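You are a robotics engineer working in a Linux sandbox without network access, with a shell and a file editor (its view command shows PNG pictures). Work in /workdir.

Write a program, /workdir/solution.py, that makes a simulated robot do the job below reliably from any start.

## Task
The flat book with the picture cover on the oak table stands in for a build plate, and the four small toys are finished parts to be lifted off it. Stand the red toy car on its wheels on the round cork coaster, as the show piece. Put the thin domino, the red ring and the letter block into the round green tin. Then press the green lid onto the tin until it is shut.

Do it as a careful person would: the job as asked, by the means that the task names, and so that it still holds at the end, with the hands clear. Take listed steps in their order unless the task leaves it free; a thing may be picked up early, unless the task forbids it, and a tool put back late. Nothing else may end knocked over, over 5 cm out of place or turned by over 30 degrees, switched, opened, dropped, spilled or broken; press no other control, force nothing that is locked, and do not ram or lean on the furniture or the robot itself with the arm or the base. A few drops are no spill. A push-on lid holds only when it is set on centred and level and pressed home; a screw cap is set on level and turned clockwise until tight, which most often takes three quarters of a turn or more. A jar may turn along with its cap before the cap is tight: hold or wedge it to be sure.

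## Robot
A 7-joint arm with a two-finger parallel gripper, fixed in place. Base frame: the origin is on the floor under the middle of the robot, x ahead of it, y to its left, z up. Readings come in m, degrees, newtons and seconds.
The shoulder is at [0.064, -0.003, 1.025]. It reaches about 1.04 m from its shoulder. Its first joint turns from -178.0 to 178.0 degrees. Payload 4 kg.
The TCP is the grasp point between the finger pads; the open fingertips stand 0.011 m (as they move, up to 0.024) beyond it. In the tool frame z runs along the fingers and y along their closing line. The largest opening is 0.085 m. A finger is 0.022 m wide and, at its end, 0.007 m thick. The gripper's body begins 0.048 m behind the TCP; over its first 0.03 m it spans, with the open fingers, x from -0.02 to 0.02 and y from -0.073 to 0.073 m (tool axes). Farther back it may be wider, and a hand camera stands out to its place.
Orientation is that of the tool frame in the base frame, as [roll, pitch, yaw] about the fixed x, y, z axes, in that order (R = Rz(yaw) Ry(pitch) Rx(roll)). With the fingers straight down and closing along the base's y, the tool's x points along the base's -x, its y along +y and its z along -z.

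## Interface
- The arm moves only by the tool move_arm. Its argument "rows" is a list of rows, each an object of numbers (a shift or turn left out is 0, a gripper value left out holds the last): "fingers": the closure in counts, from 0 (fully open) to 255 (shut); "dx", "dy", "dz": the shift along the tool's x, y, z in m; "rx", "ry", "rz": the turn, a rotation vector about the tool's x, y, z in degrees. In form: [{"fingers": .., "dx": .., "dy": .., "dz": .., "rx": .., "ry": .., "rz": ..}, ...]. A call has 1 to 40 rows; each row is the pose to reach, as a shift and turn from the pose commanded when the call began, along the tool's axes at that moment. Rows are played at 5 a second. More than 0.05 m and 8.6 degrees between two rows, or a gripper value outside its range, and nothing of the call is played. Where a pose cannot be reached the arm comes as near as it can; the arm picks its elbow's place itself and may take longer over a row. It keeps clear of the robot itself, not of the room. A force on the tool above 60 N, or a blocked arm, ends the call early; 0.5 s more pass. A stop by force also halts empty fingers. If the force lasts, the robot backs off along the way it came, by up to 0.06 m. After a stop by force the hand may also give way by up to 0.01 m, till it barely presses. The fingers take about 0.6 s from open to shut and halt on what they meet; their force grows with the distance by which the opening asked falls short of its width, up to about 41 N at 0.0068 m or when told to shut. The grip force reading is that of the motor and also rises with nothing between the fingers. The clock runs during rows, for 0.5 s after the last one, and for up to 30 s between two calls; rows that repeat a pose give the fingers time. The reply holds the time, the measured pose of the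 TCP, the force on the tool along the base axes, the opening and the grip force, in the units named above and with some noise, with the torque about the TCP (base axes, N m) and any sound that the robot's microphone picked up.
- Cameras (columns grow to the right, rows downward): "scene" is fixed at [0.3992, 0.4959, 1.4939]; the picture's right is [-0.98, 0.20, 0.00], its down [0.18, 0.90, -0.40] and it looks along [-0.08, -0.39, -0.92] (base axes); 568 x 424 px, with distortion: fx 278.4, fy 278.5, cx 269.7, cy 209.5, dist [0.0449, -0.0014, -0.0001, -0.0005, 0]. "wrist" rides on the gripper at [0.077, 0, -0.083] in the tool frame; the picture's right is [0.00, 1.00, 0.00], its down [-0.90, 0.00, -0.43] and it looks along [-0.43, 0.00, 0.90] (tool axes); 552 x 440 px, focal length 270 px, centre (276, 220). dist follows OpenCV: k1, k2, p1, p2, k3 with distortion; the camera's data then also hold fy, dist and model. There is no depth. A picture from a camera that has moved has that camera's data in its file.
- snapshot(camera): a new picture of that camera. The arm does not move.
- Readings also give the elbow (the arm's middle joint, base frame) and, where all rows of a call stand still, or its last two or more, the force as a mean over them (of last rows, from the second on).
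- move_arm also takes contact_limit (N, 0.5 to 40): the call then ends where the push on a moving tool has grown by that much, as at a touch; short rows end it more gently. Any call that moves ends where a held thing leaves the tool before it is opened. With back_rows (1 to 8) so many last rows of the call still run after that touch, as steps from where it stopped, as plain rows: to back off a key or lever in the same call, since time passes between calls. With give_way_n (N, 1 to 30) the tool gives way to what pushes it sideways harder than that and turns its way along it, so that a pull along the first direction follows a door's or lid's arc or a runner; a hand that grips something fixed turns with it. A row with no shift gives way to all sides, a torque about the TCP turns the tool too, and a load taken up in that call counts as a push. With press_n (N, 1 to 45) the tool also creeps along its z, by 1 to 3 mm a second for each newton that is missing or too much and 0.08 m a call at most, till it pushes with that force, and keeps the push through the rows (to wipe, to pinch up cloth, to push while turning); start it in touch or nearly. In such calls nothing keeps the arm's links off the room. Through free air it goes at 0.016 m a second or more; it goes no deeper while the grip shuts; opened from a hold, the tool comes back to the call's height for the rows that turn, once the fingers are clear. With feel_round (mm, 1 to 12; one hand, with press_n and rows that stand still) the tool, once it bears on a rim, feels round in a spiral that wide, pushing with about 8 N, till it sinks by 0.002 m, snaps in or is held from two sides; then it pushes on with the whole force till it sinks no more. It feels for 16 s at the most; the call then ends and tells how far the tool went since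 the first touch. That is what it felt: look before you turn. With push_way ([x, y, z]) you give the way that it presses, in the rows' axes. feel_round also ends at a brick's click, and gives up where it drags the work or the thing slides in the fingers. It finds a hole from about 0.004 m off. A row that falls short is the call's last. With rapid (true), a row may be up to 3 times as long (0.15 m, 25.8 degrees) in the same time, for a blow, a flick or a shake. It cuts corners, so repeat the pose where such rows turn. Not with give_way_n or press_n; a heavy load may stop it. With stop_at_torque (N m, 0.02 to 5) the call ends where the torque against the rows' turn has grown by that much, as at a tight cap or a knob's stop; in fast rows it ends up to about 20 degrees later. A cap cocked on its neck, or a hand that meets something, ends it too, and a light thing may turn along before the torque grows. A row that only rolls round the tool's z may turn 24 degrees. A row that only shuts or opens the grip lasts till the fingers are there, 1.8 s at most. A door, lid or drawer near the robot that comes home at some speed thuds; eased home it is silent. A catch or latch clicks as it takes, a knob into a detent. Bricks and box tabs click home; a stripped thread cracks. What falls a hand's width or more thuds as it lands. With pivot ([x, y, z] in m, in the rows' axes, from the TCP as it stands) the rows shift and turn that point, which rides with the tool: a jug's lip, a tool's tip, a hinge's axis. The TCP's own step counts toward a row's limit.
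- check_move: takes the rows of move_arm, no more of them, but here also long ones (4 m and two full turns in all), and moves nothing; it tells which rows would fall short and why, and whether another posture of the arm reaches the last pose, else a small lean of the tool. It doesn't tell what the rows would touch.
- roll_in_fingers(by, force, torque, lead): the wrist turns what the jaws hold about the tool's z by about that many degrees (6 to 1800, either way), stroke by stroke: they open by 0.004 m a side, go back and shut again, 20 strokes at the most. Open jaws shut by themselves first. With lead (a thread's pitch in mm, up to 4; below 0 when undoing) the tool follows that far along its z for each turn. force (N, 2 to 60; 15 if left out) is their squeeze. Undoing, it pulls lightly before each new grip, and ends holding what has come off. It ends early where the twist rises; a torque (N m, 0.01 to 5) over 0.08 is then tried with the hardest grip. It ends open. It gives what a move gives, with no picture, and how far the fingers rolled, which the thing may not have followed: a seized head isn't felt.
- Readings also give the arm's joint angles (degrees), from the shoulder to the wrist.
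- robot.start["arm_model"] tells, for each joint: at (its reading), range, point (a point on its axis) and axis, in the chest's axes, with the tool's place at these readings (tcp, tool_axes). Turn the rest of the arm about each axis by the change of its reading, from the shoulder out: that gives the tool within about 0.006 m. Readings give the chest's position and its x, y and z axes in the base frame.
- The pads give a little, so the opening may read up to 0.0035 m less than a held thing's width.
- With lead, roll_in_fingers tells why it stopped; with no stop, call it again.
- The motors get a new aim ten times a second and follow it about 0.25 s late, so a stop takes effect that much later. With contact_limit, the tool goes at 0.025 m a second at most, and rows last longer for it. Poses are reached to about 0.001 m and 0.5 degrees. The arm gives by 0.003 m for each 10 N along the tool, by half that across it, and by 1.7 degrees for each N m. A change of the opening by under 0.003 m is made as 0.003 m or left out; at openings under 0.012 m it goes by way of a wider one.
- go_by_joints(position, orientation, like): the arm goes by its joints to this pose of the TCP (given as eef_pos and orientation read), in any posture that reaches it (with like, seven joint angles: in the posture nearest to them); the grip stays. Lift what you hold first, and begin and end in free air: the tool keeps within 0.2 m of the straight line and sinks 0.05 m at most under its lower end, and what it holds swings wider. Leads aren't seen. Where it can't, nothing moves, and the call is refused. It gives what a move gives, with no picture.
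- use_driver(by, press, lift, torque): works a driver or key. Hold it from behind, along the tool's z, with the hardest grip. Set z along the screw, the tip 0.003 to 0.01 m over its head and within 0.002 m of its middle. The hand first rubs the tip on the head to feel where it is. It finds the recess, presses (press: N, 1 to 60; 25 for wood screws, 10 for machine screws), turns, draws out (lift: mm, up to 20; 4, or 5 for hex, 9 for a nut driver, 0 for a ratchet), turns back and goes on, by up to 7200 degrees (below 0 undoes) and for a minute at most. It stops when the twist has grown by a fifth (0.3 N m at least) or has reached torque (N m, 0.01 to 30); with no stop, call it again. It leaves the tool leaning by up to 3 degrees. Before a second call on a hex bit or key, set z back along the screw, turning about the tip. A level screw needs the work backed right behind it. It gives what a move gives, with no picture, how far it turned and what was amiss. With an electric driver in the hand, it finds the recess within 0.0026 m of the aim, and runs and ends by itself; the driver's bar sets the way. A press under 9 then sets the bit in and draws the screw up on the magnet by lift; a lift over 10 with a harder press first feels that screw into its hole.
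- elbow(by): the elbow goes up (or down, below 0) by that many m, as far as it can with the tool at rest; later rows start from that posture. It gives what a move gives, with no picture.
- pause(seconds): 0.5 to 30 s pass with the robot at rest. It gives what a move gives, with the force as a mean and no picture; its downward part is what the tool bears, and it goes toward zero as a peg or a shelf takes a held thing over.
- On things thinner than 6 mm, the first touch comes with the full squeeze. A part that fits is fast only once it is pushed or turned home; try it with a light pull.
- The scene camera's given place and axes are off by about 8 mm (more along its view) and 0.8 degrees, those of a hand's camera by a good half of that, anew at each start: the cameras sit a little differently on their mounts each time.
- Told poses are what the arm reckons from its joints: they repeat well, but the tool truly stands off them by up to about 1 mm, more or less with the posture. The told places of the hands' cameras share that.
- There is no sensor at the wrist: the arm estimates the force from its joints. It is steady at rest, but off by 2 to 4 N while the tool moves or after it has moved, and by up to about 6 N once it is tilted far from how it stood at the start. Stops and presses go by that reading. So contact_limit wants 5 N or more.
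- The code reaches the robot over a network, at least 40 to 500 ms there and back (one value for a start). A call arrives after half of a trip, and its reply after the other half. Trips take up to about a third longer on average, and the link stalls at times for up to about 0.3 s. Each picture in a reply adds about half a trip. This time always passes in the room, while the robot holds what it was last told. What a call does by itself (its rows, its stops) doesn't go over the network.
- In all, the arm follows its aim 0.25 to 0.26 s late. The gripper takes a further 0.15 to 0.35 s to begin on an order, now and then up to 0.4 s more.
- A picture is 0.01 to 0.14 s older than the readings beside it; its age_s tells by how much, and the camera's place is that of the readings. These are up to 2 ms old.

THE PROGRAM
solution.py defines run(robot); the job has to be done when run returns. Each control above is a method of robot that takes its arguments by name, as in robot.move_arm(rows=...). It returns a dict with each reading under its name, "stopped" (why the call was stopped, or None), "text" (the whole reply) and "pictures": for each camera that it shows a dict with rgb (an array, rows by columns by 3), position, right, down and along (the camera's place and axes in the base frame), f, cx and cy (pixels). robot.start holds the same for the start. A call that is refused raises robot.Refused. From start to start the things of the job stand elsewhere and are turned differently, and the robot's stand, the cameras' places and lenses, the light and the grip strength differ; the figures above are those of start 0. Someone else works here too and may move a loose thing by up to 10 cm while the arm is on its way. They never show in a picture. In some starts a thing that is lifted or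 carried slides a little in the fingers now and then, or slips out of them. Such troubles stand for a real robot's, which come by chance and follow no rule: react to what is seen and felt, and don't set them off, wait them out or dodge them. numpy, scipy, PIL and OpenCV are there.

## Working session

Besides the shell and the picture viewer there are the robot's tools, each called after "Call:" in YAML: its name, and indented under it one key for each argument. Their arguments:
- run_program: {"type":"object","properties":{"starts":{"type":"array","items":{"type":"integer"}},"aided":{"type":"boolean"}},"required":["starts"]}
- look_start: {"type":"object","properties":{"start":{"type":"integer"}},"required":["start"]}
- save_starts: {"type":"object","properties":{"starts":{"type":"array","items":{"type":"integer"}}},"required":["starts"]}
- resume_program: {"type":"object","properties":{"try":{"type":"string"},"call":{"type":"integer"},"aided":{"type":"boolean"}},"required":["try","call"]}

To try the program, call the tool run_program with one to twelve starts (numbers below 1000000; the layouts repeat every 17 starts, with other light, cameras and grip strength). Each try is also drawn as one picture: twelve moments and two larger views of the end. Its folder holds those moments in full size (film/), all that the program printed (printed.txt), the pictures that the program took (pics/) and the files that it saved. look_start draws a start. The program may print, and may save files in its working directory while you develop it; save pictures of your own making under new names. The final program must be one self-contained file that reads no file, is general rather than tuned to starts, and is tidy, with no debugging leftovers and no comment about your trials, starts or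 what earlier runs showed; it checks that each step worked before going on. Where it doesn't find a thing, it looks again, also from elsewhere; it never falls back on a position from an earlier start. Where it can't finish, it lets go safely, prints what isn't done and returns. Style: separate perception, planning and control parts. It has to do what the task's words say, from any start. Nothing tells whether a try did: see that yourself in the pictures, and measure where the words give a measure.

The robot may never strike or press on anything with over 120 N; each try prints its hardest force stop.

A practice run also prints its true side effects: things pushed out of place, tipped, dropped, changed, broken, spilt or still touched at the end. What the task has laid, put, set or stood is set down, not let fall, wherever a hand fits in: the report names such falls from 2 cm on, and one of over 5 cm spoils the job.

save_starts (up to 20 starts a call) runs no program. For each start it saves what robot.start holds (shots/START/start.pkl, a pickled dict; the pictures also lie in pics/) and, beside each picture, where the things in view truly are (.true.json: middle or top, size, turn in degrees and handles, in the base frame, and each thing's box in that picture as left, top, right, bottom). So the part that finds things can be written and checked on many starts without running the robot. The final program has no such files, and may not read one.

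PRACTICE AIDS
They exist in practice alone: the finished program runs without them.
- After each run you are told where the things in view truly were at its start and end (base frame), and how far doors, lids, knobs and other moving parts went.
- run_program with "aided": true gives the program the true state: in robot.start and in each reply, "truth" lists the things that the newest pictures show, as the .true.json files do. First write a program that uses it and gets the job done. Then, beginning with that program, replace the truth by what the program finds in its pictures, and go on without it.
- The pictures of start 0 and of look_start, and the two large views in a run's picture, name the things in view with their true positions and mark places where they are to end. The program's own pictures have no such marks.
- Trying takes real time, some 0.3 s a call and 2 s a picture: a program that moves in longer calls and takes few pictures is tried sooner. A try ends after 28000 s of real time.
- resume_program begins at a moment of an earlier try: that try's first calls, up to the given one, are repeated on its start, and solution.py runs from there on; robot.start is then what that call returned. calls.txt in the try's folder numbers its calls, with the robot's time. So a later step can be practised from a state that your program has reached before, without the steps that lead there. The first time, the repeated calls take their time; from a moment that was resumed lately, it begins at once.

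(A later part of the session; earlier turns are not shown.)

View /workdir/dev/v.png

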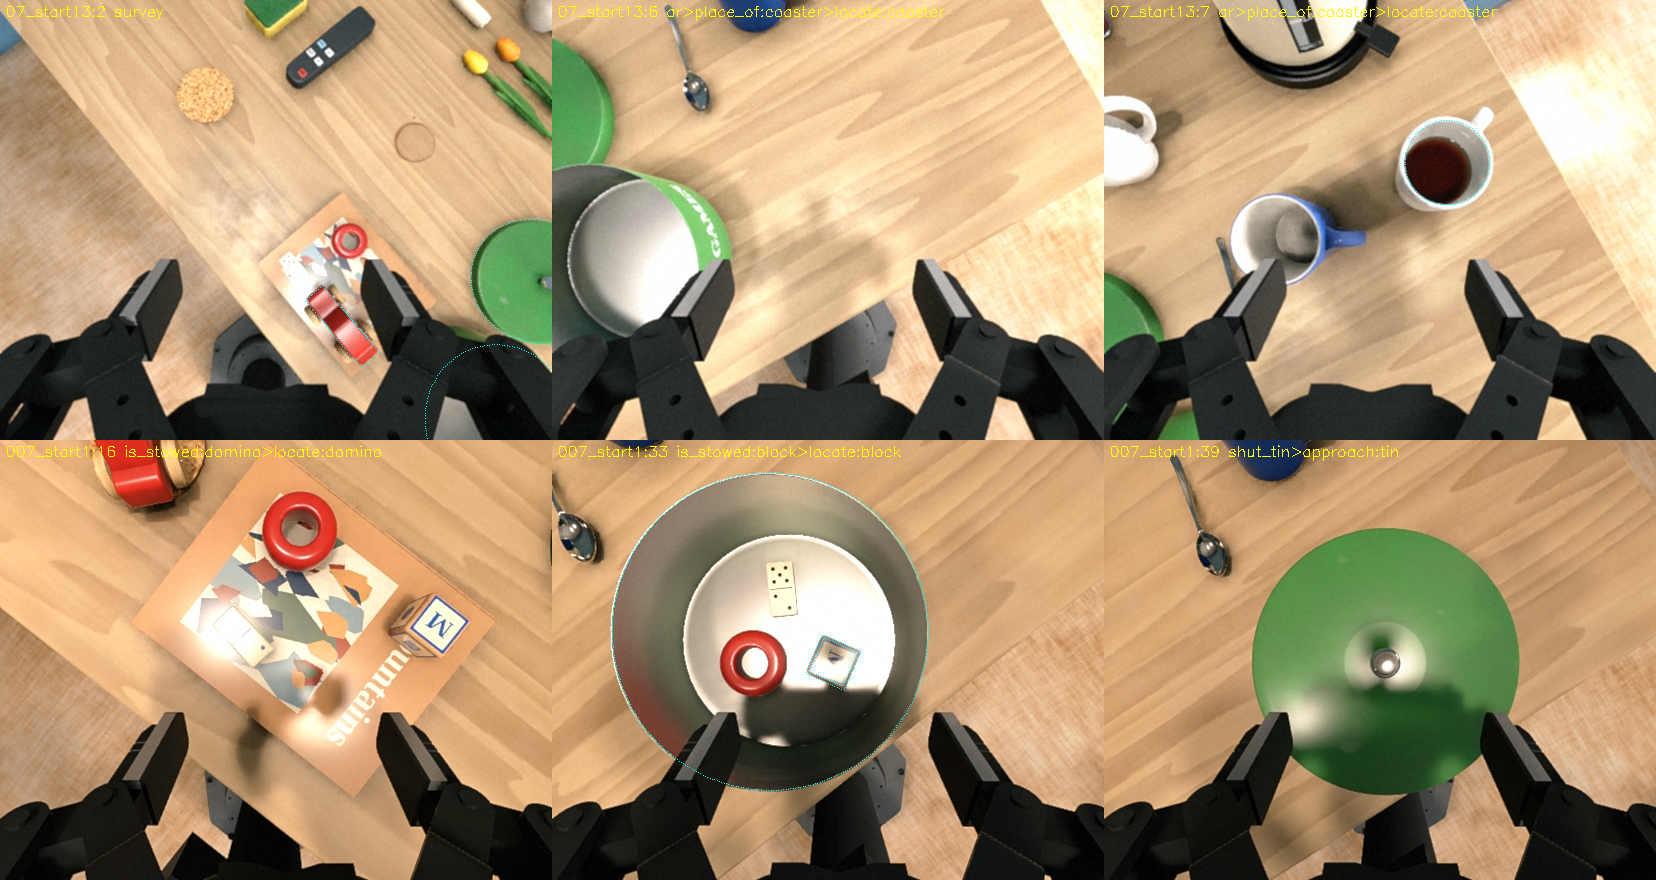

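```bash
cd /workdir; wc -l src/*.py; cat src/a_head.py src/b_perc.py
```

```text
  131 src/a_head.py
  494 src/b_perc.py
  224 src/c_plan.py
  113 src/d_ctrl.py
  308 src/e_job.py
 1270 total
"""Stand the toy car on the coaster, put the other toys into the tin and press the lid on.

The file has four parts: perception (pictures to poses), planning (poses to hand poses and
paths), control (the arm's calls) and the job, which ties them together and checks each step.
Lengths are in metres, angles in degrees, and poses in the robot's base frame.
"""

import itertools
import re
from dataclasses import dataclass
from functools import cached_property, partial

import cv2
import numpy as np
from scipy import fft, ndimage
from scipy.optimize import least_squares
from scipy.spatial.transform import Rotation

# ======================================================================================
# Geometry
# ======================================================================================

UP = np.array([0.0, 0.0, 1.0])
TABLE_TOP = 0.76
FULL_OPENING = 0.085


def bearing(vector):
    """The direction of a vector seen from above."""
    return float(np.degrees(np.arctan2(vector[1], vector[0])))


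def level_vector(heading):
    return np.array([np.cos(np.radians(heading)), np.sin(np.radians(heading)), 0.0])


def level_distance(a, b):
    return float(np.hypot(a[0] - b[0], a[1] - b[1]))


def wrapped(angle, period=360.0):
    return (angle + period / 2) % period - period / 2


def at_height(point, z):
    return np.array([point[0], point[1], z])


def turn(axis, angle):
    return Rotation.from_euler(axis, angle, degrees=True).as_matrix()


def circle(radius, z=0.0, centre=(0.0, 0.0), count=72):
    angles = np.linspace(0.0, 2 * np.pi, count, endpoint=False)
    return np.column_stack([centre[0] + radius * np.cos(angles),
                            centre[1] + radius * np.sin(angles), np.full(count, z)])


def rectangle(length, width, z=0.0):
    return np.array([(a * length / 2, b * width / 2, z)
                     for a, b in ((1, 1), (-1, 1), (-1, -1), (1, -1))])


def fingertip_reach(opening):
    """How far the fingertips stand beyond the TCP: they swing forward as they shut."""
    swing = 0.0376 - (FULL_OPENING - opening) / 2
    return 0.011 + 0.92 * (np.sqrt(0.0571 ** 2 - swing ** 2) - 0.043)


def finger_parts(opening):
    """The corners of the convex bodies that enclose the fingers, in the tool's frame."""
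    gap, tip = opening / 2, fingertip_reach(opening)
    pad = [(0.0125, gap - 0.001, tip + 0.001), (0.0125, gap + 0.009, tip + 0.001),
           (0.0125, gap - 0.001, tip - 0.04), (0.0125, gap + 0.017, tip - 0.035)]
    links = [(0.016, gap - 0.003, tip - 0.036), (0.016, gap + 0.036, tip - 0.045),
             (0.02, 0.0, -0.05), (0.02, 0.075, -0.06), (0.02, 0.0, -0.08)]
    return [np.array([(face * x, side * y, z) for x, y, z in part for face in (-1, 1)])
            for part in (pad, links) for side in (-1, 1)]


@dataclass(frozen=True, eq=False)
class Pose:
    position: np.ndarray
    axes: np.ndarray

    @classmethod
    def level(cls, position, yaw=0.0):
        return cls(np.array(position, float), turn("z", yaw))

    @classmethod
    def of_tool(cls, readings):
        axes = Rotation.from_euler("xyz", readings["orientation"], degrees=True).as_matrix()
        return cls(np.array(readings["eef_pos"], float), axes)

    @classmethod
    def of_camera(cls, picture):
        axes = np.column_stack([picture["right"], picture["down"], picture["along"]])
        return cls(np.array(picture["position"], float), Rotation.from_matrix(axes).as_matrix())

    @property
    def yaw(self):
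        return bearing(self.axes[:, 0])

    @property
    def tilt(self):
        return float(np.degrees(np.arccos(min(1.0, abs(self.axes[2, 2])))))

    def apply(self, points):
        return np.asarray(points) @ self.axes.T + self.position

    def inverse(self):
        return Pose(-self.axes.T @ self.position, self.axes.T)

    def shifted(self, shift):
        return Pose(self.position + shift, self.axes)

    def raised(self, by):
        return self.shifted(by * UP)

    def angle_to(self, other):
        return float(np.degrees(Rotation.from_matrix(self.axes.T @ other.axes).magnitude()))

    def nudged(self, change):
        """Shifted by change[:3] and turned about its origin by change[3:] (radians)."""
        return Pose(self.position + change[:3],
                    Rotation.from_rotvec(change[3:]).as_matrix() @ self.axes)

    def __matmul__(self, other):
        return Pose(self.apply(other.position), self.axes @ other.axes)


# ======================================================================================
# Perception
# ======================================================================================

class View:
    """A picture of the wrist camera, with the geometry to go between it and the room."""

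    def __init__(self, picture, tool, opening, mount_error):
        self.rgb = np.asarray(picture["rgb"], np.uint8)
        self.told = Pose.of_camera(picture)
        self.focal = np.array([picture["f"], picture.get("fy", picture["f"])], float)
        self.middle = np.array([picture["cx"], picture["cy"]], float)
        self.remount(mount_error)
        self.clear = np.ones(self.rgb.shape[:2], np.uint8)
        for part in finger_parts(opening):
            self.hide(tool.apply(part))

    def remount(self, mount_error):
        self.camera = self.told @ Pose.level(np.zeros(3)).nudged(mount_error)

    def project(self, points):
        local = (np.asarray(points) - self.camera.position) @ self.camera.axes
        return local[..., :2] / np.maximum(local[..., 2:], 1e-3) * self.focal + self.middle

    def on_level(self, pixels, z):
        """Where the rays through these pixels meet the level plane at height z."""
        flat = (np.asarray(pixels, float) - self.middle) / self.focal
        rays = np.concatenate([flat, np.ones_like(flat[..., :1])], -1) @ self.camera.axes.T
        reach = (z - self.camera.position[2]) / np.minimum(rays[..., 2:], -0.05)
        return self.camera.position + reach * rays

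    def field(self):
        """The middle of the part of the table that is in view, and how far that part reaches."""
        middle = self.on_level(self.middle, TABLE_TOP)
        return middle, float(np.linalg.norm(middle - self.camera.position))

    def pixel_size(self, point):
        depth = (point - self.camera.position) @ self.camera.axes[:, 2]
        return max(depth, 0.02) / self.focal[0]

    def hide(self, points):
        """Mark what lies behind the convex body with these corners as not to be seen."""
        corners = np.clip(self.project(points), -5000, 5000).round().astype(np.int32)
        cv2.fillConvexPoly(self.clear, cv2.convexHull(corners), 0)

    def is_clear(self, pixels):
        return sample(self.clear, pixels, cv2.INTER_NEAREST) > 0

    def read(self, channel, points):
        """A channel's values at these points of the room, NaN where they can't be seen."""
        pixels = self.project(points)
        return np.where(self.is_clear(pixels), sample(getattr(self, channel), pixels), np.nan)

    @cached_property
    def _logs(self):
        return np.log(cv2.GaussianBlur(self.rgb.astype(np.float32), (0, 0), 0.6) + 14.0)

    @cached_property
    def brightness(self):
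        return self._logs.mean(axis=2)

    @cached_property
    def red_light(self):
        return self._logs[..., 0].copy()

    @cached_property
    def redness(self):
        return self._logs[..., 0] - self._logs[..., 1]

    @cached_property
    def red_paint(self):
        """From 0 on wood and paper to 1 on red paint, whatever the shading."""
        return np.clip((self.redness - 0.3) / 0.55, 0.0, 1.0)

    @cached_property
    def green_paint(self):
        return np.clip((0.15 - self.redness) / 0.5, 0.0, 1.0)

    @cached_property
    def blueness(self):
        return self._logs[..., 2] - self._logs[..., 0]

    @cached_property
    def colour(self):
        return np.dstack([self.brightness, 2.0 * self.redness, self.blueness])


def sample(image, pixels, interpolation=cv2.INTER_LINEAR):
    """An image's values at a list or a grid of pixel places; 0 outside of it."""
    grid = np.asarray(pixels, np.float32)
    if grid.ndim == 2:
        return sample(image, grid[None], interpolation)[0]
    return cv2.remap(image, np.ascontiguousarray(grid), None, interpolation)


def ray_meeting(first, first_pixels, second, second_pixels):
    """The heights at which pairs of rays come closest, and the level gaps that remain there."""
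    low, high = ((first.on_level(first_pixels, z) - second.on_level(second_pixels, z))[:, :2]
                 for z in (0.0, 1.0))
    slope = high - low
    heights = -np.sum(low * slope, axis=1) / (np.sum(slope * slope, axis=1) + 1e-12)
    return heights, low + heights[:, None] * slope


def matched_details(views):
    """For pairs of views, the pixels of details near the table's top that both show."""
    sift = cv2.SIFT_create(nfeatures=1500, contrastThreshold=0.015)
    details = []
    for view in views:
        keys, descriptors = sift.detectAndCompute(
            cv2.cvtColor(view.rgb, cv2.COLOR_RGB2GRAY),
            cv2.erode(view.clear, np.ones((15, 15), np.uint8)))
        if len(keys) >= 10:
            details.append((view, np.array([key.pt for key in keys]) - 0.25, descriptors))
    pairs = []
    for (one, one_at, one_looks), (two, two_at, two_looks) in itertools.combinations(details, 2):
        matches = [best for best, rival in cv2.BFMatcher().knnMatch(one_looks, two_looks, k=2)
                   if best.distance < 0.8 * rival.distance]
        one_at = one_at[[match.queryIdx for match in matches]]
        two_at = two_at[[match.trainIdx for match in matches]]
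        heights, gaps = ray_meeting(one, one_at, two, two_at)
        sound = (np.linalg.norm(gaps, axis=1) < 0.02) & (abs(heights - TABLE_TOP) < 0.07)
        if sound.sum() >= 8:
            pairs.append((one, one_at[sound], two, two_at[sound]))
    return pairs


def estimate_mount_error(views):
    """How the camera truly sits on the hand, as a shift and a turn from its told place.

    It is the place for which the rays to one detail from different views meet best.
    Also returns the number of matched details that it rests on.
    """
    pairs = matched_details(views)

    def misses(mount_error):
        for view in views:
            view.remount(mount_error)
        gaps = [ray_meeting(*pair)[1].ravel() / 0.001 * min(1.0, np.sqrt(40 / len(pair[1])))
                for pair in pairs]
        return np.concatenate(gaps + [mount_error[:3] / 0.004, mount_error[3:] / 0.008])

    mount_error = least_squares(misses, np.zeros(6), loss="cauchy", x_scale=0.001).x
    misses(mount_error)
    return mount_error, sum(len(pair[1]) for pair in pairs)


# How far a fit may stray from its guess: shifts along x, y, z and turns (radians) about them.
ON_TABLE = np.array([0.02, 0.02, 0.0002, 1e-4, 1e-4, 0.3])
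LYING_LEVEL = np.array([0.02, 0.02, 0.006, 1e-4, 1e-4, 0.3])
ANY_POSE = np.array([0.02, 0.02, 0.01, 0.05, 0.05, 0.3])


class Shape:
    """What a thing looks like. Its origin is the middle of its foot, x runs along its length."""

    name = ""
    radius = 0.0            # of the upright cylinder that holds it
    height = 0.0
    channel = "colour"      # the channel of a view in which its edges show best
    edge_step = 0.06        # the least change of that channel that counts as an edge
    plan = ()               # convex outlines in one level plane, to find it from above
    bodies = ()             # convex bodies whose silhouettes give its exact pose
    polarities = ()         # per body 1 if the channel falls outward, -1 if it rises; () if either
    bodies_merge = False    # whether they form one silhouette together
    yaws = (0,)             # the turns that look different from above
    rests = (0.008,)        # about how high over the table its foot may be
    freedom = LYING_LEVEL
    cell = 0.001            # the resolution at which to search for it
    least_support = 0.55    # the part of its visible outline that has to show as an edge
    least_seen = 0.5        # the part of its outline that has to be in sight

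    @property
    def envelope(self):
        """The corners of a convex body that holds it."""
        return np.vstack([circle(self.radius, z, count=24) for z in (0.0, self.height)])

    def has_its_look(self, view, pose):
        raise NotImplementedError


def typical(values, percentile=50):
    """The median, or another percentile, of the values that could be seen."""
    values = values[np.isfinite(values)]
    return float(np.percentile(values, percentile)) if len(values) >= 3 else np.nan


class Car(Shape):
    name = "toy car"
    radius, height = 0.066, 0.062
    channel, edge_step, polarities = "red_paint", 0.25, (1, 1)
    plan = (rectangle(0.116, 0.036, 0.04),)
    bodies = tuple(
        np.array([(x, side * 0.0168, z) for x, z in profile for side in (-1, 1)])
        for profile in (
            [(-0.0612, 0.013), (-0.0612, 0.033), (-0.0445, 0.039), (0.0255, 0.039),
             (0.0612, 0.028), (0.0612, 0.013)],
            [(-0.0445, 0.039), (-0.0335, 0.0603), (0.0125, 0.0603), (0.0255, 0.039)]))
    bodies_merge = True
    envelope = np.vstack([rectangle(0.11, 0.066, z) for z in (0.0, 0.034)] + list(bodies))
    wheels = rectangle(0.072, 0.049)
    yaws = range(0, 180, 6)
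    cell = 0.002
    least_support = 0.5

    def has_its_look(self, view, pose):
        spine = [(x, y, 0.04) for x in np.linspace(-0.05, 0.05, 11) for y in (-0.008, 0, 0.008)]
        return typical(view.read("red_paint", pose.apply(spine)), 45) > 0.3


class Ring(Shape):
    name = "red ring"
    radius, height = 0.029, 0.022
    channel, edge_step, polarities = "red_paint", 0.25, (1,)
    plan = (circle(0.0284, 0.013), circle(0.014, 0.013))
    bodies = (np.vstack([circle(0.0204 + 0.008 * np.cos(a), 0.011 + 0.0105 * np.sin(a), count=48)
                         for a in np.radians(np.arange(-75, 76, 15))]),)
    cell = 0.0015

    def has_its_look(self, view, pose):
        wall = view.read("redness", pose.apply(circle(0.022, 0.016, count=24)))
        return typical(wall, 75) > 0.6 and typical(wall, 25) > 0.25


class Domino(Shape):
    name = "domino"
    radius, height = 0.026, 0.008
    pips = np.array([(0.0113, 0.0), (0.0057, 0.0056), (0.0057, -0.0056), (0.0169, 0.0056),
                     (0.0169, -0.0056), (-0.0066, -0.0056), (-0.0178, 0.0056)]) * [1, -1]
    channel, edge_step, polarities = "brightness", 0.04, (1,) + (-1,) * len(pips)
    plan = (rectangle(0.047, 0.0232, height), *(circle(0.0017, 0.008, pip, 12) for pip in pips))
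    bodies = plan
    yaws = range(0, 360, 6)
    least_support = 0.42

    def has_its_look(self, view, pose):
        depths = [typical(view.read("brightness", pose.apply(circle(0.004, self.height, pip, 8))))
                  - view.read("brightness", pose.apply([(*pip, self.height)]))[0]
                  for pip in self.pips]
        return np.sum(np.array(depths) > 0.07) >= 6


class Block(Shape):
    name = "letter block"
    radius, height = 0.024, 0.034
    channel, edge_step, polarities = "red_light", 0.04, (-1, 1)
    plan = (rectangle(0.0294, 0.0294, height), rectangle(0.0254, 0.0254, height))
    bodies = plan
    yaws = range(0, 90, 6)
    least_support = 0.62

    def has_its_look(self, view, pose):
        """Each of its faces has a dark frame round a cream field."""
        contrasts = []
        for yaw in (0, 90, 180, 270):
            side = pose @ Pose.level(np.zeros(3), yaw)
            frame, field = (side.apply([(x, y, self.height) for y in np.linspace(-0.008, 0.008, 7)])
                            for x in (0.0137, 0.0102))
            contrasts.append(typical(view.read("red_light", field) - view.read("red_light", frame)))
        hue = typical(view.read("redness", pose.apply(circle(0.0102, self.height))))
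        return np.sum(np.array(contrasts) > 0.12) >= 3 and -0.08 < hue < 0.3


class Coaster(Shape):
    name = "coaster"
    radius, height = 0.05, 0.006
    plan = (circle(radius, height),)
    bodies = plan
    rests, freedom = (0.0,), ON_TABLE
    cell = 0.002
    least_support, least_seen = 0.65, 0.25

    def has_its_look(self, view, pose):
        """Cork is speckled, and more orange than the wood round it."""
        rings = [pose.apply(circle(r, self.height, count=round(r * 1800)))
                 for r in np.arange(0.02, 0.046, 0.005)]
        speckle = typical(np.concatenate([abs(np.diff(view.read("brightness", r))) for r in rings]))
        cork, wood = np.vstack(rings), pose.apply(circle(0.063))
        return (speckle > 0.035 and 0.1 < typical(view.read("redness", cork)) < 0.6
                and typical(view.read("blueness", cork)) < typical(view.read("blueness", wood)) - 0.06)


class Tin(Shape):
    name = "tin"
    radius, height = 0.098, 0.085
    floor = 0.004
    plan = (circle(0.0968, height),)
    bodies = plan
    rests, freedom = (0.0,), ON_TABLE
    cell = 0.002
    least_support, least_seen = 0.62, 0.4

    def has_its_look(self, view, pose):
        """Its inside is bare, grey metal."""
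        inside = pose.apply(np.vstack([circle(r, self.height) for r in (0.06, 0.075, 0.09)]))
        shade = typical(view.read("brightness", inside)) - np.median(view.brightness[view.clear > 0])
        return -0.25 < typical(view.read("redness", inside), 70) < 0.18 and shade > -1.0


class Lid(Shape):
    name = "lid"
    radius, height = 0.101, 0.034
    top = 0.015
    channel, edge_step, polarities = "green_paint", 0.2, (1,)
    plan = (circle(0.1, 0.013),)
    bodies = (np.vstack([circle(r, z, count=144)
                         for r, z in ((0.1005, 0.0), (0.1005, 0.012), (0.0985, top))]),)
    seat = 0.072    # the height of its foot over the tin's, when it is on
    rests, freedom = (0.0, seat + 0.005), ANY_POSE
    cell = 0.002
    least_seen = 0.4

    def has_its_look(self, view, pose):
        face = np.vstack([circle(r, self.top) for r in (0.04, 0.06, 0.08)])
        return typical(view.read("redness", pose.apply(face))) < -0.25


CAR, RING, DOMINO, BLOCK = Car(), Ring(), Domino(), Block()
COASTER, TIN, LID = Coaster(), Tin(), Lid()


@dataclass(frozen=True, eq=False)
class Sighting:
    pose: Pose
    support: float   # the part of the visible outline that shows as an edge
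    seen: float      # the part of the outline that is in sight


def walk_outline(corners, spacing):
    """Points along a convex hull in a plane: corner pairs, the mix between them, and normals."""
    order = cv2.convexHull(corners.astype(np.float32), returnPoints=False).ravel()
    following = np.roll(order, -1)
    sides = corners[following] - corners[order]
    lengths = np.linalg.norm(sides, axis=1) + 1e-9
    ends = np.cumsum(lengths)
    count = int(np.clip(ends[-1] / spacing, 6, 400))
    way = (np.arange(count) + 0.5) * ends[-1] / count
    side = np.searchsorted(ends, way)
    mix = (1.0 - (ends[side] - way) / lengths[side])[:, None]
    normals = sides[side][:, ::-1] * [1, -1] / lengths[side, None]
    return order[side], following[side], mix, normals


def silhouette(shape, pose, view):
    """Points of a shape (in its own frame) that lie on its outline, and their pixel normals."""
    corners = [view.project(pose.apply(body)) for body in shape.bodies]
    points, normals = [], []
    for index, body in enumerate(shape.bodies):
        start, end, mix, outward = walk_outline(corners[index], 2.5)
        along = body[start] * (1 - mix) + body[end] * mix
        outside = np.ones(len(along), bool)
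        if shape.bodies_merge:
            probes = view.project(pose.apply(along)) + outward
            for other in corners[:index] + corners[index + 1:]:
                hull = cv2.convexHull(other.astype(np.float32))
                outside &= [cv2.pointPolygonTest(hull, tuple(p), False) < 0 for p in probes]
        points.append(along[outside])
        normals.append(outward[outside] * (shape.polarities[index] if shape.polarities else 1))
    return np.vstack(points), np.vstack(normals)


def edge_offsets(shape, view, pixels, normals, span):
    """How far along each normal the likeliest edge lies, in pixels; NaN where there is none."""
    steps = np.arange(-span - 1.5, span + 1.6, 0.5)
    lines = pixels[:, None] + steps[None, :, None] * normals[:, None]
    across = normals[:, None, ::-1] * [1, -1]
    profile = np.atleast_3d(sum(sample(getattr(view, shape.channel), lines + side * across)
                                for side in (-1, 0, 1)) / 3)
    change = profile[:, :-4] - profile[:, 4:]
    strength = change[..., 0] if shape.polarities else np.linalg.norm(change, axis=2)
    clear = view.is_clear(lines)
    before, middle, after = strength[:, :-2], strength[:, 1:-1], strength[:, 2:]
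    is_edge = (middle >= before) & (middle > after) & (middle > shape.edge_step)
    is_edge &= clear[:, :-6] & clear[:, 6:]
    places = steps[3:-3]
    merit = np.where(is_edge, middle * np.exp(-0.5 * (places / (0.7 * span)) ** 2), 0.0)
    rows, best = np.arange(len(pixels)), merit.argmax(axis=1)
    bend = (before - 2 * middle + after)[rows, best]
    fine = 0.25 * (before - after)[rows, best] / np.minimum(bend, -1e-6)
    return np.where(is_edge[rows, best], places[best] + fine, np.nan)


def outline_edges(shape, pose, view, span):
    """The outline's points in sight, their normals, their edges' offsets, and the part in sight."""
    points, normals = silhouette(shape, pose, view)
    pixels = view.project(pose.apply(points))
    seen = view.is_clear(pixels - 2 * normals) & view.is_clear(pixels + 2 * normals)
    offsets = edge_offsets(shape, view, pixels, normals, span)
    return points[seen], normals[seen], offsets[seen], seen.mean()


def fit(shape, guess, views, freedom, doubt=0.004):
    """Move a guessed pose until the shape's outline lies on edges in all of these views.

    Blur and glare make an outline look wider or narrower, so each view's swell is fitted too.
    """
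    spread = np.concatenate([freedom, np.full(len(views), 0.5)])
    change = np.zeros(len(spread))
    for shrink in (1.0, 1.0, 0.5, 0.25, 0.0):
        pose, ties = guess.nudged(change[:6]), []
        for view in views:
            span = max(2.0, round(min(shrink * doubt / view.pixel_size(pose.position), 40.0)))
            points, normals, offsets, _ = outline_edges(shape, pose, view, span)
            found = np.isfinite(offsets)
            points, normals = points[found], normals[found]
            aims = np.sum(view.project(pose.apply(points)) * normals, axis=1) + offsets[found]
            ties.append((view, points, normals, aims, 0.3 * span))
        count = sum(len(tie[1]) for tie in ties)
        if count < 10:
            break

        def misses(trial):
            moved, parts = guess.nudged(trial[:6]), [trial / spread]
            for (view, points, normals, aims, scale), swell in zip(ties, trial[6:]):
                miss = np.sum(view.project(moved.apply(points)) * normals, axis=1) + swell - aims
                softened = np.sign(miss) * scale * np.sqrt(np.log1p((miss / scale) ** 2))
                parts.append(softened * np.sqrt(80.0 * len(views) / count))
            return np.concatenate(parts)

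        change = least_squares(misses, change, x_scale=spread, max_nfev=15).x
    pose = guess.nudged(change[:6])
    _, _, offsets, seen = outline_edges(shape, pose, views[-1], 3.0)
    tolerance = max(1.1, 0.0007 / views[-1].pixel_size(pose.position))
    on_edge = abs(offsets - np.clip(change[-1], -1.0, 1.0)) < tolerance
    return Sighting(pose, float(on_edge.mean()) if len(on_edge) else 0.0, seen)


def is_credible(shape, sighting, view):
    return (sighting.support >= shape.least_support and sighting.seen >= shape.least_seen
            and bool(shape.has_its_look(view, sighting.pose)))


def edge_directions(image, edge_step):
    """Per pixel a complex number with twice the edge's direction, of size 1 at a clear edge."""
    image = cv2.GaussianBlur(image, (0, 0), 0.7)
    slope = np.atleast_3d(cv2.Sobel(image, cv2.CV_32F, 1, 0) + 1j * cv2.Sobel(image, cv2.CV_32F, 0, 1))
    return (slope ** 2).sum(axis=2) / ((abs(slope) ** 2).sum(axis=2) + (2.5 * edge_step) ** 2)


def plan_template(shape, yaw, size):
    """The shape's plan as edge directions round pixel (0, 0), and the weight of each pixel."""
    directions, weights = np.zeros((size, size), np.complex64), np.zeros((size, size), np.float32)
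    for outline in shape.plan:
        corners = (outline @ turn("z", yaw).T)[:, :2] / shape.cell
        start, end, mix, normals = walk_outline(corners, 0.7)
        columns, rows = (corners[start] * (1 - mix) + corners[end] * mix).round().astype(int).T
        np.add.at(directions, (rows, columns), (normals[:, 0] + 1j * normals[:, 1]) ** 2)
        np.add.at(weights, (rows, columns), 1.0)
    return directions / weights.sum(), weights / weights.sum()


def propose(shape, view, foot, within, count=3):
    """Rough poses within a distance of foot, where the plan matches the view seen from above."""
    size = fft.next_fast_len(int(2 * (within + shape.radius) / shape.cell) + 4)
    offsets = np.stack(np.meshgrid(*[(np.arange(size) - size // 2) * shape.cell] * 2), axis=-1)
    plane = np.dstack([offsets + foot[:2], np.full((size, size), foot[2] + shape.plan[0][0, 2])])
    pixels = view.project(plane)
    clear = cv2.erode(view.is_clear(pixels).astype(np.uint8), np.ones((5, 5))).astype(np.float32)
    field = edge_directions(sample(getattr(view, shape.channel), pixels), shape.edge_step)
    field, clear = fft.fft2((field * clear).astype(np.complex64)), fft.rfft2(clear)
    best, best_yaw = np.zeros((size, size)), np.zeros((size, size))
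    for yaw in shape.yaws:
        directions, weights = plan_template(shape, yaw, size)
        match = fft.ifft2(field * fft.fft2(directions).conj()).real
        seen = fft.irfft2(clear * fft.rfft2(weights).conj(), (size, size))
        score = np.where(seen > 0.8 * shape.least_seen, match / np.sqrt(np.maximum(seen, 0.1)), 0.0)
        best_yaw[score > best] = yaw
        best = np.maximum(best, score)
    best[np.linalg.norm(offsets, axis=-1) > within] = 0.0
    is_peak = (best == ndimage.maximum_filter(best, int(0.02 / shape.cell))) & (best > 0.15)
    peaks = sorted(zip(*np.nonzero(is_peak)), key=lambda peak: -best[peak])
    return [Pose.level(at_height(plane[peak], foot[2]), best_yaw[peak]) for peak in peaks[:count]]


def candidates(shape, view, near=None, within=None):
    """Sightings within a distance of a place, or else anywhere in view, credible or not."""
    if near is None:
        near, within = view.field()
    guesses = [guess for rest in shape.rests
               for guess in propose(shape, view, at_height(near, TABLE_TOP + rest), within)]
    if shape is CAR:
        guesses += [guess @ Pose.level(np.zeros(3), 180) for guess in guesses]
    doubt = 0.012 if shape in (CAR, LID) else 2.5 * shape.cell
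    return [fit(shape, guess, [view], shape.freedom, doubt) for guess in guesses]


def find(shape, views, near=None, within=None):
    """The pose of a shape as one of these views shows it best, or None."""
    sightings = [sighting for view in views for sighting in candidates(shape, view, near, within)
                 if is_credible(shape, sighting, view)]
    if not sightings:
        return None
    return max(sightings, key=lambda sighting: sighting.support * sighting.seen ** 0.3).pose
```

```bash
cd /workdir; cat src/c_plan.py src/d_ctrl.py
```

```text
# ======================================================================================
# Planning
# ======================================================================================

CLUTTER_TOP = TABLE_TOP + 0.035   # flat things that lie about stay under this height
CAMERA_LEAN = 25                  # the lean of the hand at which its camera looks straight down
FINGER_HALF_WIDTH = 0.011
HAND_HANG, HAND_GIRTH = 0.025, 0.09   # how far the empty hand reaches under and round the TCP
HAND_BACK = np.vstack([circle(0.045, z, count=12) for z in (-0.08, -0.12, -0.16)]
                      + [rectangle(0.03, 0.08, -0.068) + [0.08, 0.0, 0.0]])


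@dataclass(frozen=True)
class Hold:
    """How the fingers take a thing. Heights count from its foot."""
    width: float
    play: float         # by how much the fingers open wider than that
    height: float       # where the pads are to hold it
    tips: float         # how far down the shut fingertips reach
    period: float       # the turn after which it offers the same grip
    length: float = 0.0  # of the gripped sides, if it may be taken askew and swing into line


HOLDS = {
    CAR: Hold(width=0.036, play=0.034, height=0.036, tips=0.023, period=180),
    DOMINO: Hold(width=0.024, play=0.02, height=0.004, tips=0.001, period=180, length=0.022),
    RING: Hold(width=0.058, play=0.02, height=0.011, tips=0.003, period=15),
    BLOCK: Hold(width=0.034, play=0.02, height=0.017, tips=0.008, period=90, length=0.034),
    LID: Hold(width=0.021, play=0.024, height=0.029, tips=LID.top + 0.003, period=15),
}

# Each toy's place in the tin: its direction from the tin's middle, and its distance.
SLOTS = {DOMINO: (0, 0.045), RING: (120, 0.033), BLOCK: (240, 0.045)}


@dataclass(frozen=True, eq=False)
class Grasp:
    tool: Pose
    opening: float


def hand_pose(position, heading, lean=0.0):
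    """The tool with its fingers down, its camera toward heading and its tips swung that way."""
    return Pose(np.array(position, float), turn("z", heading) @ turn("x", 180) @ turn("y", lean))


def heading_of(tool):
    return bearing(tool.axes[:, 1]) + 90.0


def hand_clearance(grasp, obstacles):
    """The least gap between the hand and the upright cylinders round these things."""
    points = np.vstack([HAND_BACK] + [(part[:, None] + part[None]).reshape(-1, 3) / 2
                                      for part in finger_parts(grasp.opening)])
    points = grasp.tool.apply(points)
    gaps = [np.maximum(np.linalg.norm((points - pose.position)[:, :2], axis=1) - shape.radius,
                       points[:, 2] - pose.position[2] - shape.height).min()
            for shape, pose in obstacles.items()]
    return min(gaps, default=np.inf)


def route(start, goal, obstacles, hang, girth):
    """Poses that lead up, over whatever stands between, and down to the goal.

    hang and girth tell how far the hand and its load reach under and round the TCP.
    """
    if level_distance(start.position, goal.position) < 0.012 and start.angle_to(goal) < 10:
        return [goal]
    line = np.linspace(start.position, goal.position, 40)
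    tops = [pose.position[2] + shape.height for shape, pose in obstacles.items()
            if min(level_distance(point, pose.position) for point in line) < shape.radius + girth]
    cruise = max(tops + [CLUTTER_TOP]) + hang + 0.018
    return [end.raised(max(0.0, cruise - end.position[2])) for end in (start, goal)] + [goal]


def is_same_place(shape, one, other):
    """Whether two sightings show a thing that has stayed where it was."""
    period = HOLDS[shape].period if shape in (CAR, DOMINO, BLOCK) else 1.0
    return (level_distance(one.position, other.position) < 0.007
            and abs(wrapped(one.yaw - other.yaw, period)) < 7.0)


def stands_on_coaster(car, coaster):
    """Whether the car is level with all four wheels on the cork."""
    farthest = max(level_distance(wheel, coaster.position) for wheel in car.apply(CAR.wheels))
    rise = car.position[2] - coaster.position[2] - COASTER.height
    return farthest < COASTER.radius - 0.002 and abs(rise) < 0.008 and car.tilt < 8


def lies_in_tin(toy, tin):
    return (level_distance(toy.position, tin.position) < TIN.radius - 0.008
            and toy.position[2] < tin.position[2] + TIN.height / 2)


def sits_on_tin(lid, tin):
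    return (level_distance(lid.position, tin.position) < 0.008 and lid.tilt < 2.5
            and abs(lid.position[2] - tin.position[2] - LID.seat) < 0.005)


class Planner:
    """Chooses hand poses that this arm can reach."""

    def __init__(self, start):
        model = start["arm_model"]
        base, shoulder, elbow, wrist = (np.array(model["point"][joint]) for joint in (0, 1, 3, 5))
        self.shoulder = at_height(base, shoulder[2]) + start["chest position"]
        self.span = np.linalg.norm(elbow - shoulder) + np.linalg.norm(wrist - elbow) - 0.015
        self.hand_length = np.linalg.norm(wrist - model["tcp"])
        self.camera = Pose.of_tool(start).inverse() @ Pose.of_camera(start["pictures"]["wrist"])

    def azimuth(self, point):
        return bearing(point - self.shoulder)

    def overreach(self, tool):
        """How much farther from the shoulder the wrist would have to be than it can."""
        wrist = tool.position - self.hand_length * tool.axes[:, 2]
        return max(0.0, np.linalg.norm(wrist - self.shoulder) - self.span)

    def swing(self, start, goal):
        """The turn about the vertical between two tool poses, the way that the wrist allows."""
        start, goal = (self.azimuth(tool.position)
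                       + wrapped(heading_of(tool) - self.azimuth(tool.position))
                       for tool in (start, goal))
        return goal - start

    def steps(self, start, goal, pace):
        """Poses on the straight way to the goal, one for each row of the arm."""
        swing, shift = self.swing(start, goal), goal.position - start.position
        rest = Rotation.from_matrix((turn("z", swing) @ start.axes).T @ goal.axes)
        angle = abs(swing) + np.degrees(rest.magnitude())
        count = int(np.ceil(max(np.linalg.norm(shift) / pace, angle / 7.5, 1)))
        return [Pose(start.position + part * shift, turn("z", part * swing) @ start.axes
                     @ Rotation.from_rotvec(part * rest.as_rotvec()).as_matrix())
                for part in np.arange(1, count + 1) / count]

    def viewpoint(self, target, distance, swing=0.0, lean=CAMERA_LEAN):
        """The tool pose whose camera looks at a point, leaning more if the reach needs it."""
        while True:
            tool = hand_pose(np.zeros(3), self.azimuth(target) + swing, lean)
            camera = tool @ self.camera
            tool = tool.shifted(target - distance * camera.axes[:, 2] - camera.position)
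            if not self.overreach(tool) or lean >= 55:
                return tool
            lean, swing = lean + 5, 0.7 * swing

    def table_point(self, azimuth, distance):
        return at_height(self.shoulder + distance * level_vector(azimuth), TABLE_TOP)

    def overviews(self):
        return [self.viewpoint(self.table_point(azimuth, 0.54), 0.45, lean=29)
                for azimuth in (-20, 15, 50)]

    def calibration_views(self, target):
        return [self.viewpoint(target, 0.27, swing, lean)
                for swing, lean in ((-75, 25), (-5, 0), (70, 40))]

    def search_views(self, shape, last_seen):
        """Viewpoints over a thing's last place, then round that place, then all over the table."""
        grid = [self.table_point(azimuth, distance)
                for azimuth in range(-30, 71, 25) for distance in (0.38, 0.66)]
        views = []
        if last_seen is not None:
            top = last_seen.position + shape.height * UP
            outward = self.azimuth(top)
            views = [self.viewpoint(top, 0.21), self.viewpoint(top, 0.27, 40, 40),
                     self.viewpoint(top, 0.27, -40, 10)]
            views += [self.viewpoint(top + 0.09 * level_vector(outward + side), 0.28)
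                      for side in (180, 90, -90)]
            grid.sort(key=lambda point: level_distance(point, top))
        return views + [self.viewpoint(point + shape.height * UP, 0.31) for point in grid]

    def lean_to_reach(self, point):
        """The least lean with which the car can be set down here, even if the place shifts."""
        heading = self.azimuth(point)
        farther = point + 0.09 * level_vector(heading) + 0.07 * UP
        return next((lean for lean in range(CAMERA_LEAN, 50, 5)
                     if not self.overreach(hand_pose(farther, heading, lean))), 50)

    def grasp(self, shape, pose, obstacles, least_lean, heading_now, failed_headings):
        """The best way to take a thing: within reach, clear of its neighbours, and not askew."""
        hold, outward = HOLDS[shape], self.azimuth(pose.position)
        first = outward if shape in (RING, LID) else pose.yaw
        skews = (0, -15, 15, -30, 30) if hold.length else (0,)
        choices = []
        for turns, skew, extra_lean in itertools.product(
                np.arange(0, 360, hold.period), skews, (0, 5, 10, 15, 25)):
            heading, lean = first + turns + skew, least_lean + extra_lean
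            if abs(wrapped(heading - outward)) > 125 or lean > 55:
                continue
            grasp = Grasp(pose @ grip_on(hold, heading - pose.yaw, lean),
                          hold.width + hold.play + hold.length * abs(np.sin(np.radians(skew))))
            cost = (1000 * max(0.0, 0.005 - hand_clearance(grasp, obstacles))
                    + 3000 * self.overreach(grasp.tool.raised(0.11))
                    + 0.25 * (abs(skew) + extra_lean)
                    + 0.02 * abs(wrapped(heading - outward))
                    + 0.01 * abs(wrapped(heading - heading_now))
                    + sum(8 for failed in failed_headings if abs(wrapped(heading - failed)) < 12))
            choices.append((cost, grasp))
        return min(choices, key=lambda choice: choice[0])[1]

    def set_down_pose(self, foot, grip):
        """The tool pose, facing away from the robot, that stands a held thing level on a point.

        grip is the thing's pose in the tool's frame.
        """
        yaw = self.azimuth(foot) - heading_of(grip.inverse())
        return Pose.level(foot, yaw) @ grip.inverse()

    def slot_pose(self, toy, tin, grip):
        """The tool pose that rests a held toy in its place in the tin, clear of the wall."""
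        direction, distance = SLOTS[toy]
        outward = self.azimuth(tin.position)
        foot = tin.position + distance * level_vector(outward + direction) + TIN.floor * UP
        return hand_pose(foot + grip.position[2] * UP, outward + wrapped(direction, 180))


def grip_on(hold, heading, lean):
    """The tool's pose in the frame of the thing that it holds."""
    tool = hand_pose(hold.height * UP, heading, lean)
    sine, cosine = np.sin(np.radians(lean)), np.cos(np.radians(lean))
    to_tips = (hold.height - hold.tips - FINGER_HALF_WIDTH * sine) / cosine
    return tool.shifted((to_tips - fingertip_reach(hold.width)) * tool.axes[:, 2])


# ======================================================================================
# Control
# ======================================================================================

# Paces, as the way of one row.
BRISK, STEADY, CAREFUL, CREEPING = 0.04, 0.022, 0.005, 0.001
# How near a move has to come to its goal.
ROUGHLY, EXACTLY = 0.004, 0.0012


class Setback(Exception):
    """Something went otherwise than planned, so the step has to be taken up anew."""


class Slip(Setback):
    """The held thing has left the fingers."""


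class Arm:
    """The robot's calls, with poses in the base frame and a watch on the grip."""

    def __init__(self, robot, planner):
        self.robot, self.planner = robot, planner
        self.readings = robot.start
        self.held_width = None
        self.heard_snap = False     # whether a push fit has snapped home, and not popped off since

    @property
    def tool(self):
        return Pose.of_tool(self.readings)

    @property
    def opening(self):
        return self.readings["width"]

    def picture(self):
        return self.robot.snapshot(camera="wrist")["pictures"]["wrist"]

    def _call(self, control, **arguments):
        """Use one of the robot's controls; returns why it stopped early, if it did."""
        try:
            self.readings = control(**arguments)
        except self.robot.Refused as refusal:
            raise Setback(f"the arm refused a move ({refusal})") from refusal
        for sound in re.findall(r"\b(snap|pop)\b", self.readings["text"]):
            self.heard_snap = sound == "snap"
        stopped = self.readings["stopped"] or ""
        if self.held_width and ("left the tool" in stopped or self.opening < self.held_width / 2):
            self.held_width = None
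            raise Slip("the thing slipped out of the fingers")
        return stopped

    def _play(self, goal, pace, **options):
        """Go straight to the goal; returns why the arm stopped on the way, if it did."""
        poses = self.planner.steps(self.tool, goal, pace)
        for first in range(0, len(poses), 22):
            back = self.tool.inverse()
            rows = [as_row(back @ pose) for pose in poses[first:first + 22]]
            stopped = self._call(self.robot.move_arm, rows=rows + rows[-1:], **options)
            if stopped:
                return stopped
        return ""

    def unfold(self, tool):
        """Go to a pose in free air by the joints, elbow up and wrist untwisted."""
        angles = Rotation.from_matrix(tool.axes).as_euler("xyz", degrees=True)
        posture = [self.planner.azimuth(tool.position), 10, 0, 95, 0, 60, 0]
        self._call(self.robot.go_by_joints, position=tool.position.tolist(),
                   orientation=angles.tolist(), like=posture)

    def move(self, goal, pace, tolerance=ROUGHLY):
        """Go straight to a pose through free air."""
        for _ in range(3):
            miss = np.linalg.norm(goal.position - self.tool.position)
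            if miss < tolerance and self.tool.angle_to(goal) < 800 * tolerance:
                return
            stopped = self._play(goal, pace)
            if stopped:
                raise Setback(f"the arm was stopped ({stopped})")
        if np.linalg.norm(goal.position - self.tool.position) > 0.01:
            raise Setback("the arm can't reach there")

    def feel_toward(self, goal, pace, force):
        """Go straight to a pose unless something is in the way; returns whether it touched."""
        return bool(self._play(goal, pace, contact_limit=force))

    def _set_fingers(self, opening):
        counts = float(np.clip(255 * (1 - opening / FULL_OPENING), 0, 255))
        self._call(self.robot.move_arm, rows=[{"fingers": counts}] * 2)

    def open(self, opening):
        self.held_width = None
        if abs(opening - self.opening) > 0.003:
            self._set_fingers(opening)

    def grip(self, width):
        """Shut the fingers; returns whether they now hold a thing of that width."""
        self._set_fingers(0.0)
        self.held_width = width if abs(self.opening - width) < 0.005 else None
        return self.held_width is not None

    def press_down(self, force, **options):
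        """Push straight down with a force."""
        way = self.tool.axes.T @ -UP
        self._call(self.robot.move_arm, rows=[{}] * 10, press_n=force, push_way=way.tolist(),
                   **options)


def as_row(change):
    turned = Rotation.from_matrix(change.axes).as_rotvec(degrees=True)
    return dict(zip(("dx", "dy", "dz", "rx", "ry", "rz"), [*change.position.tolist(), *turned.tolist()]))
```

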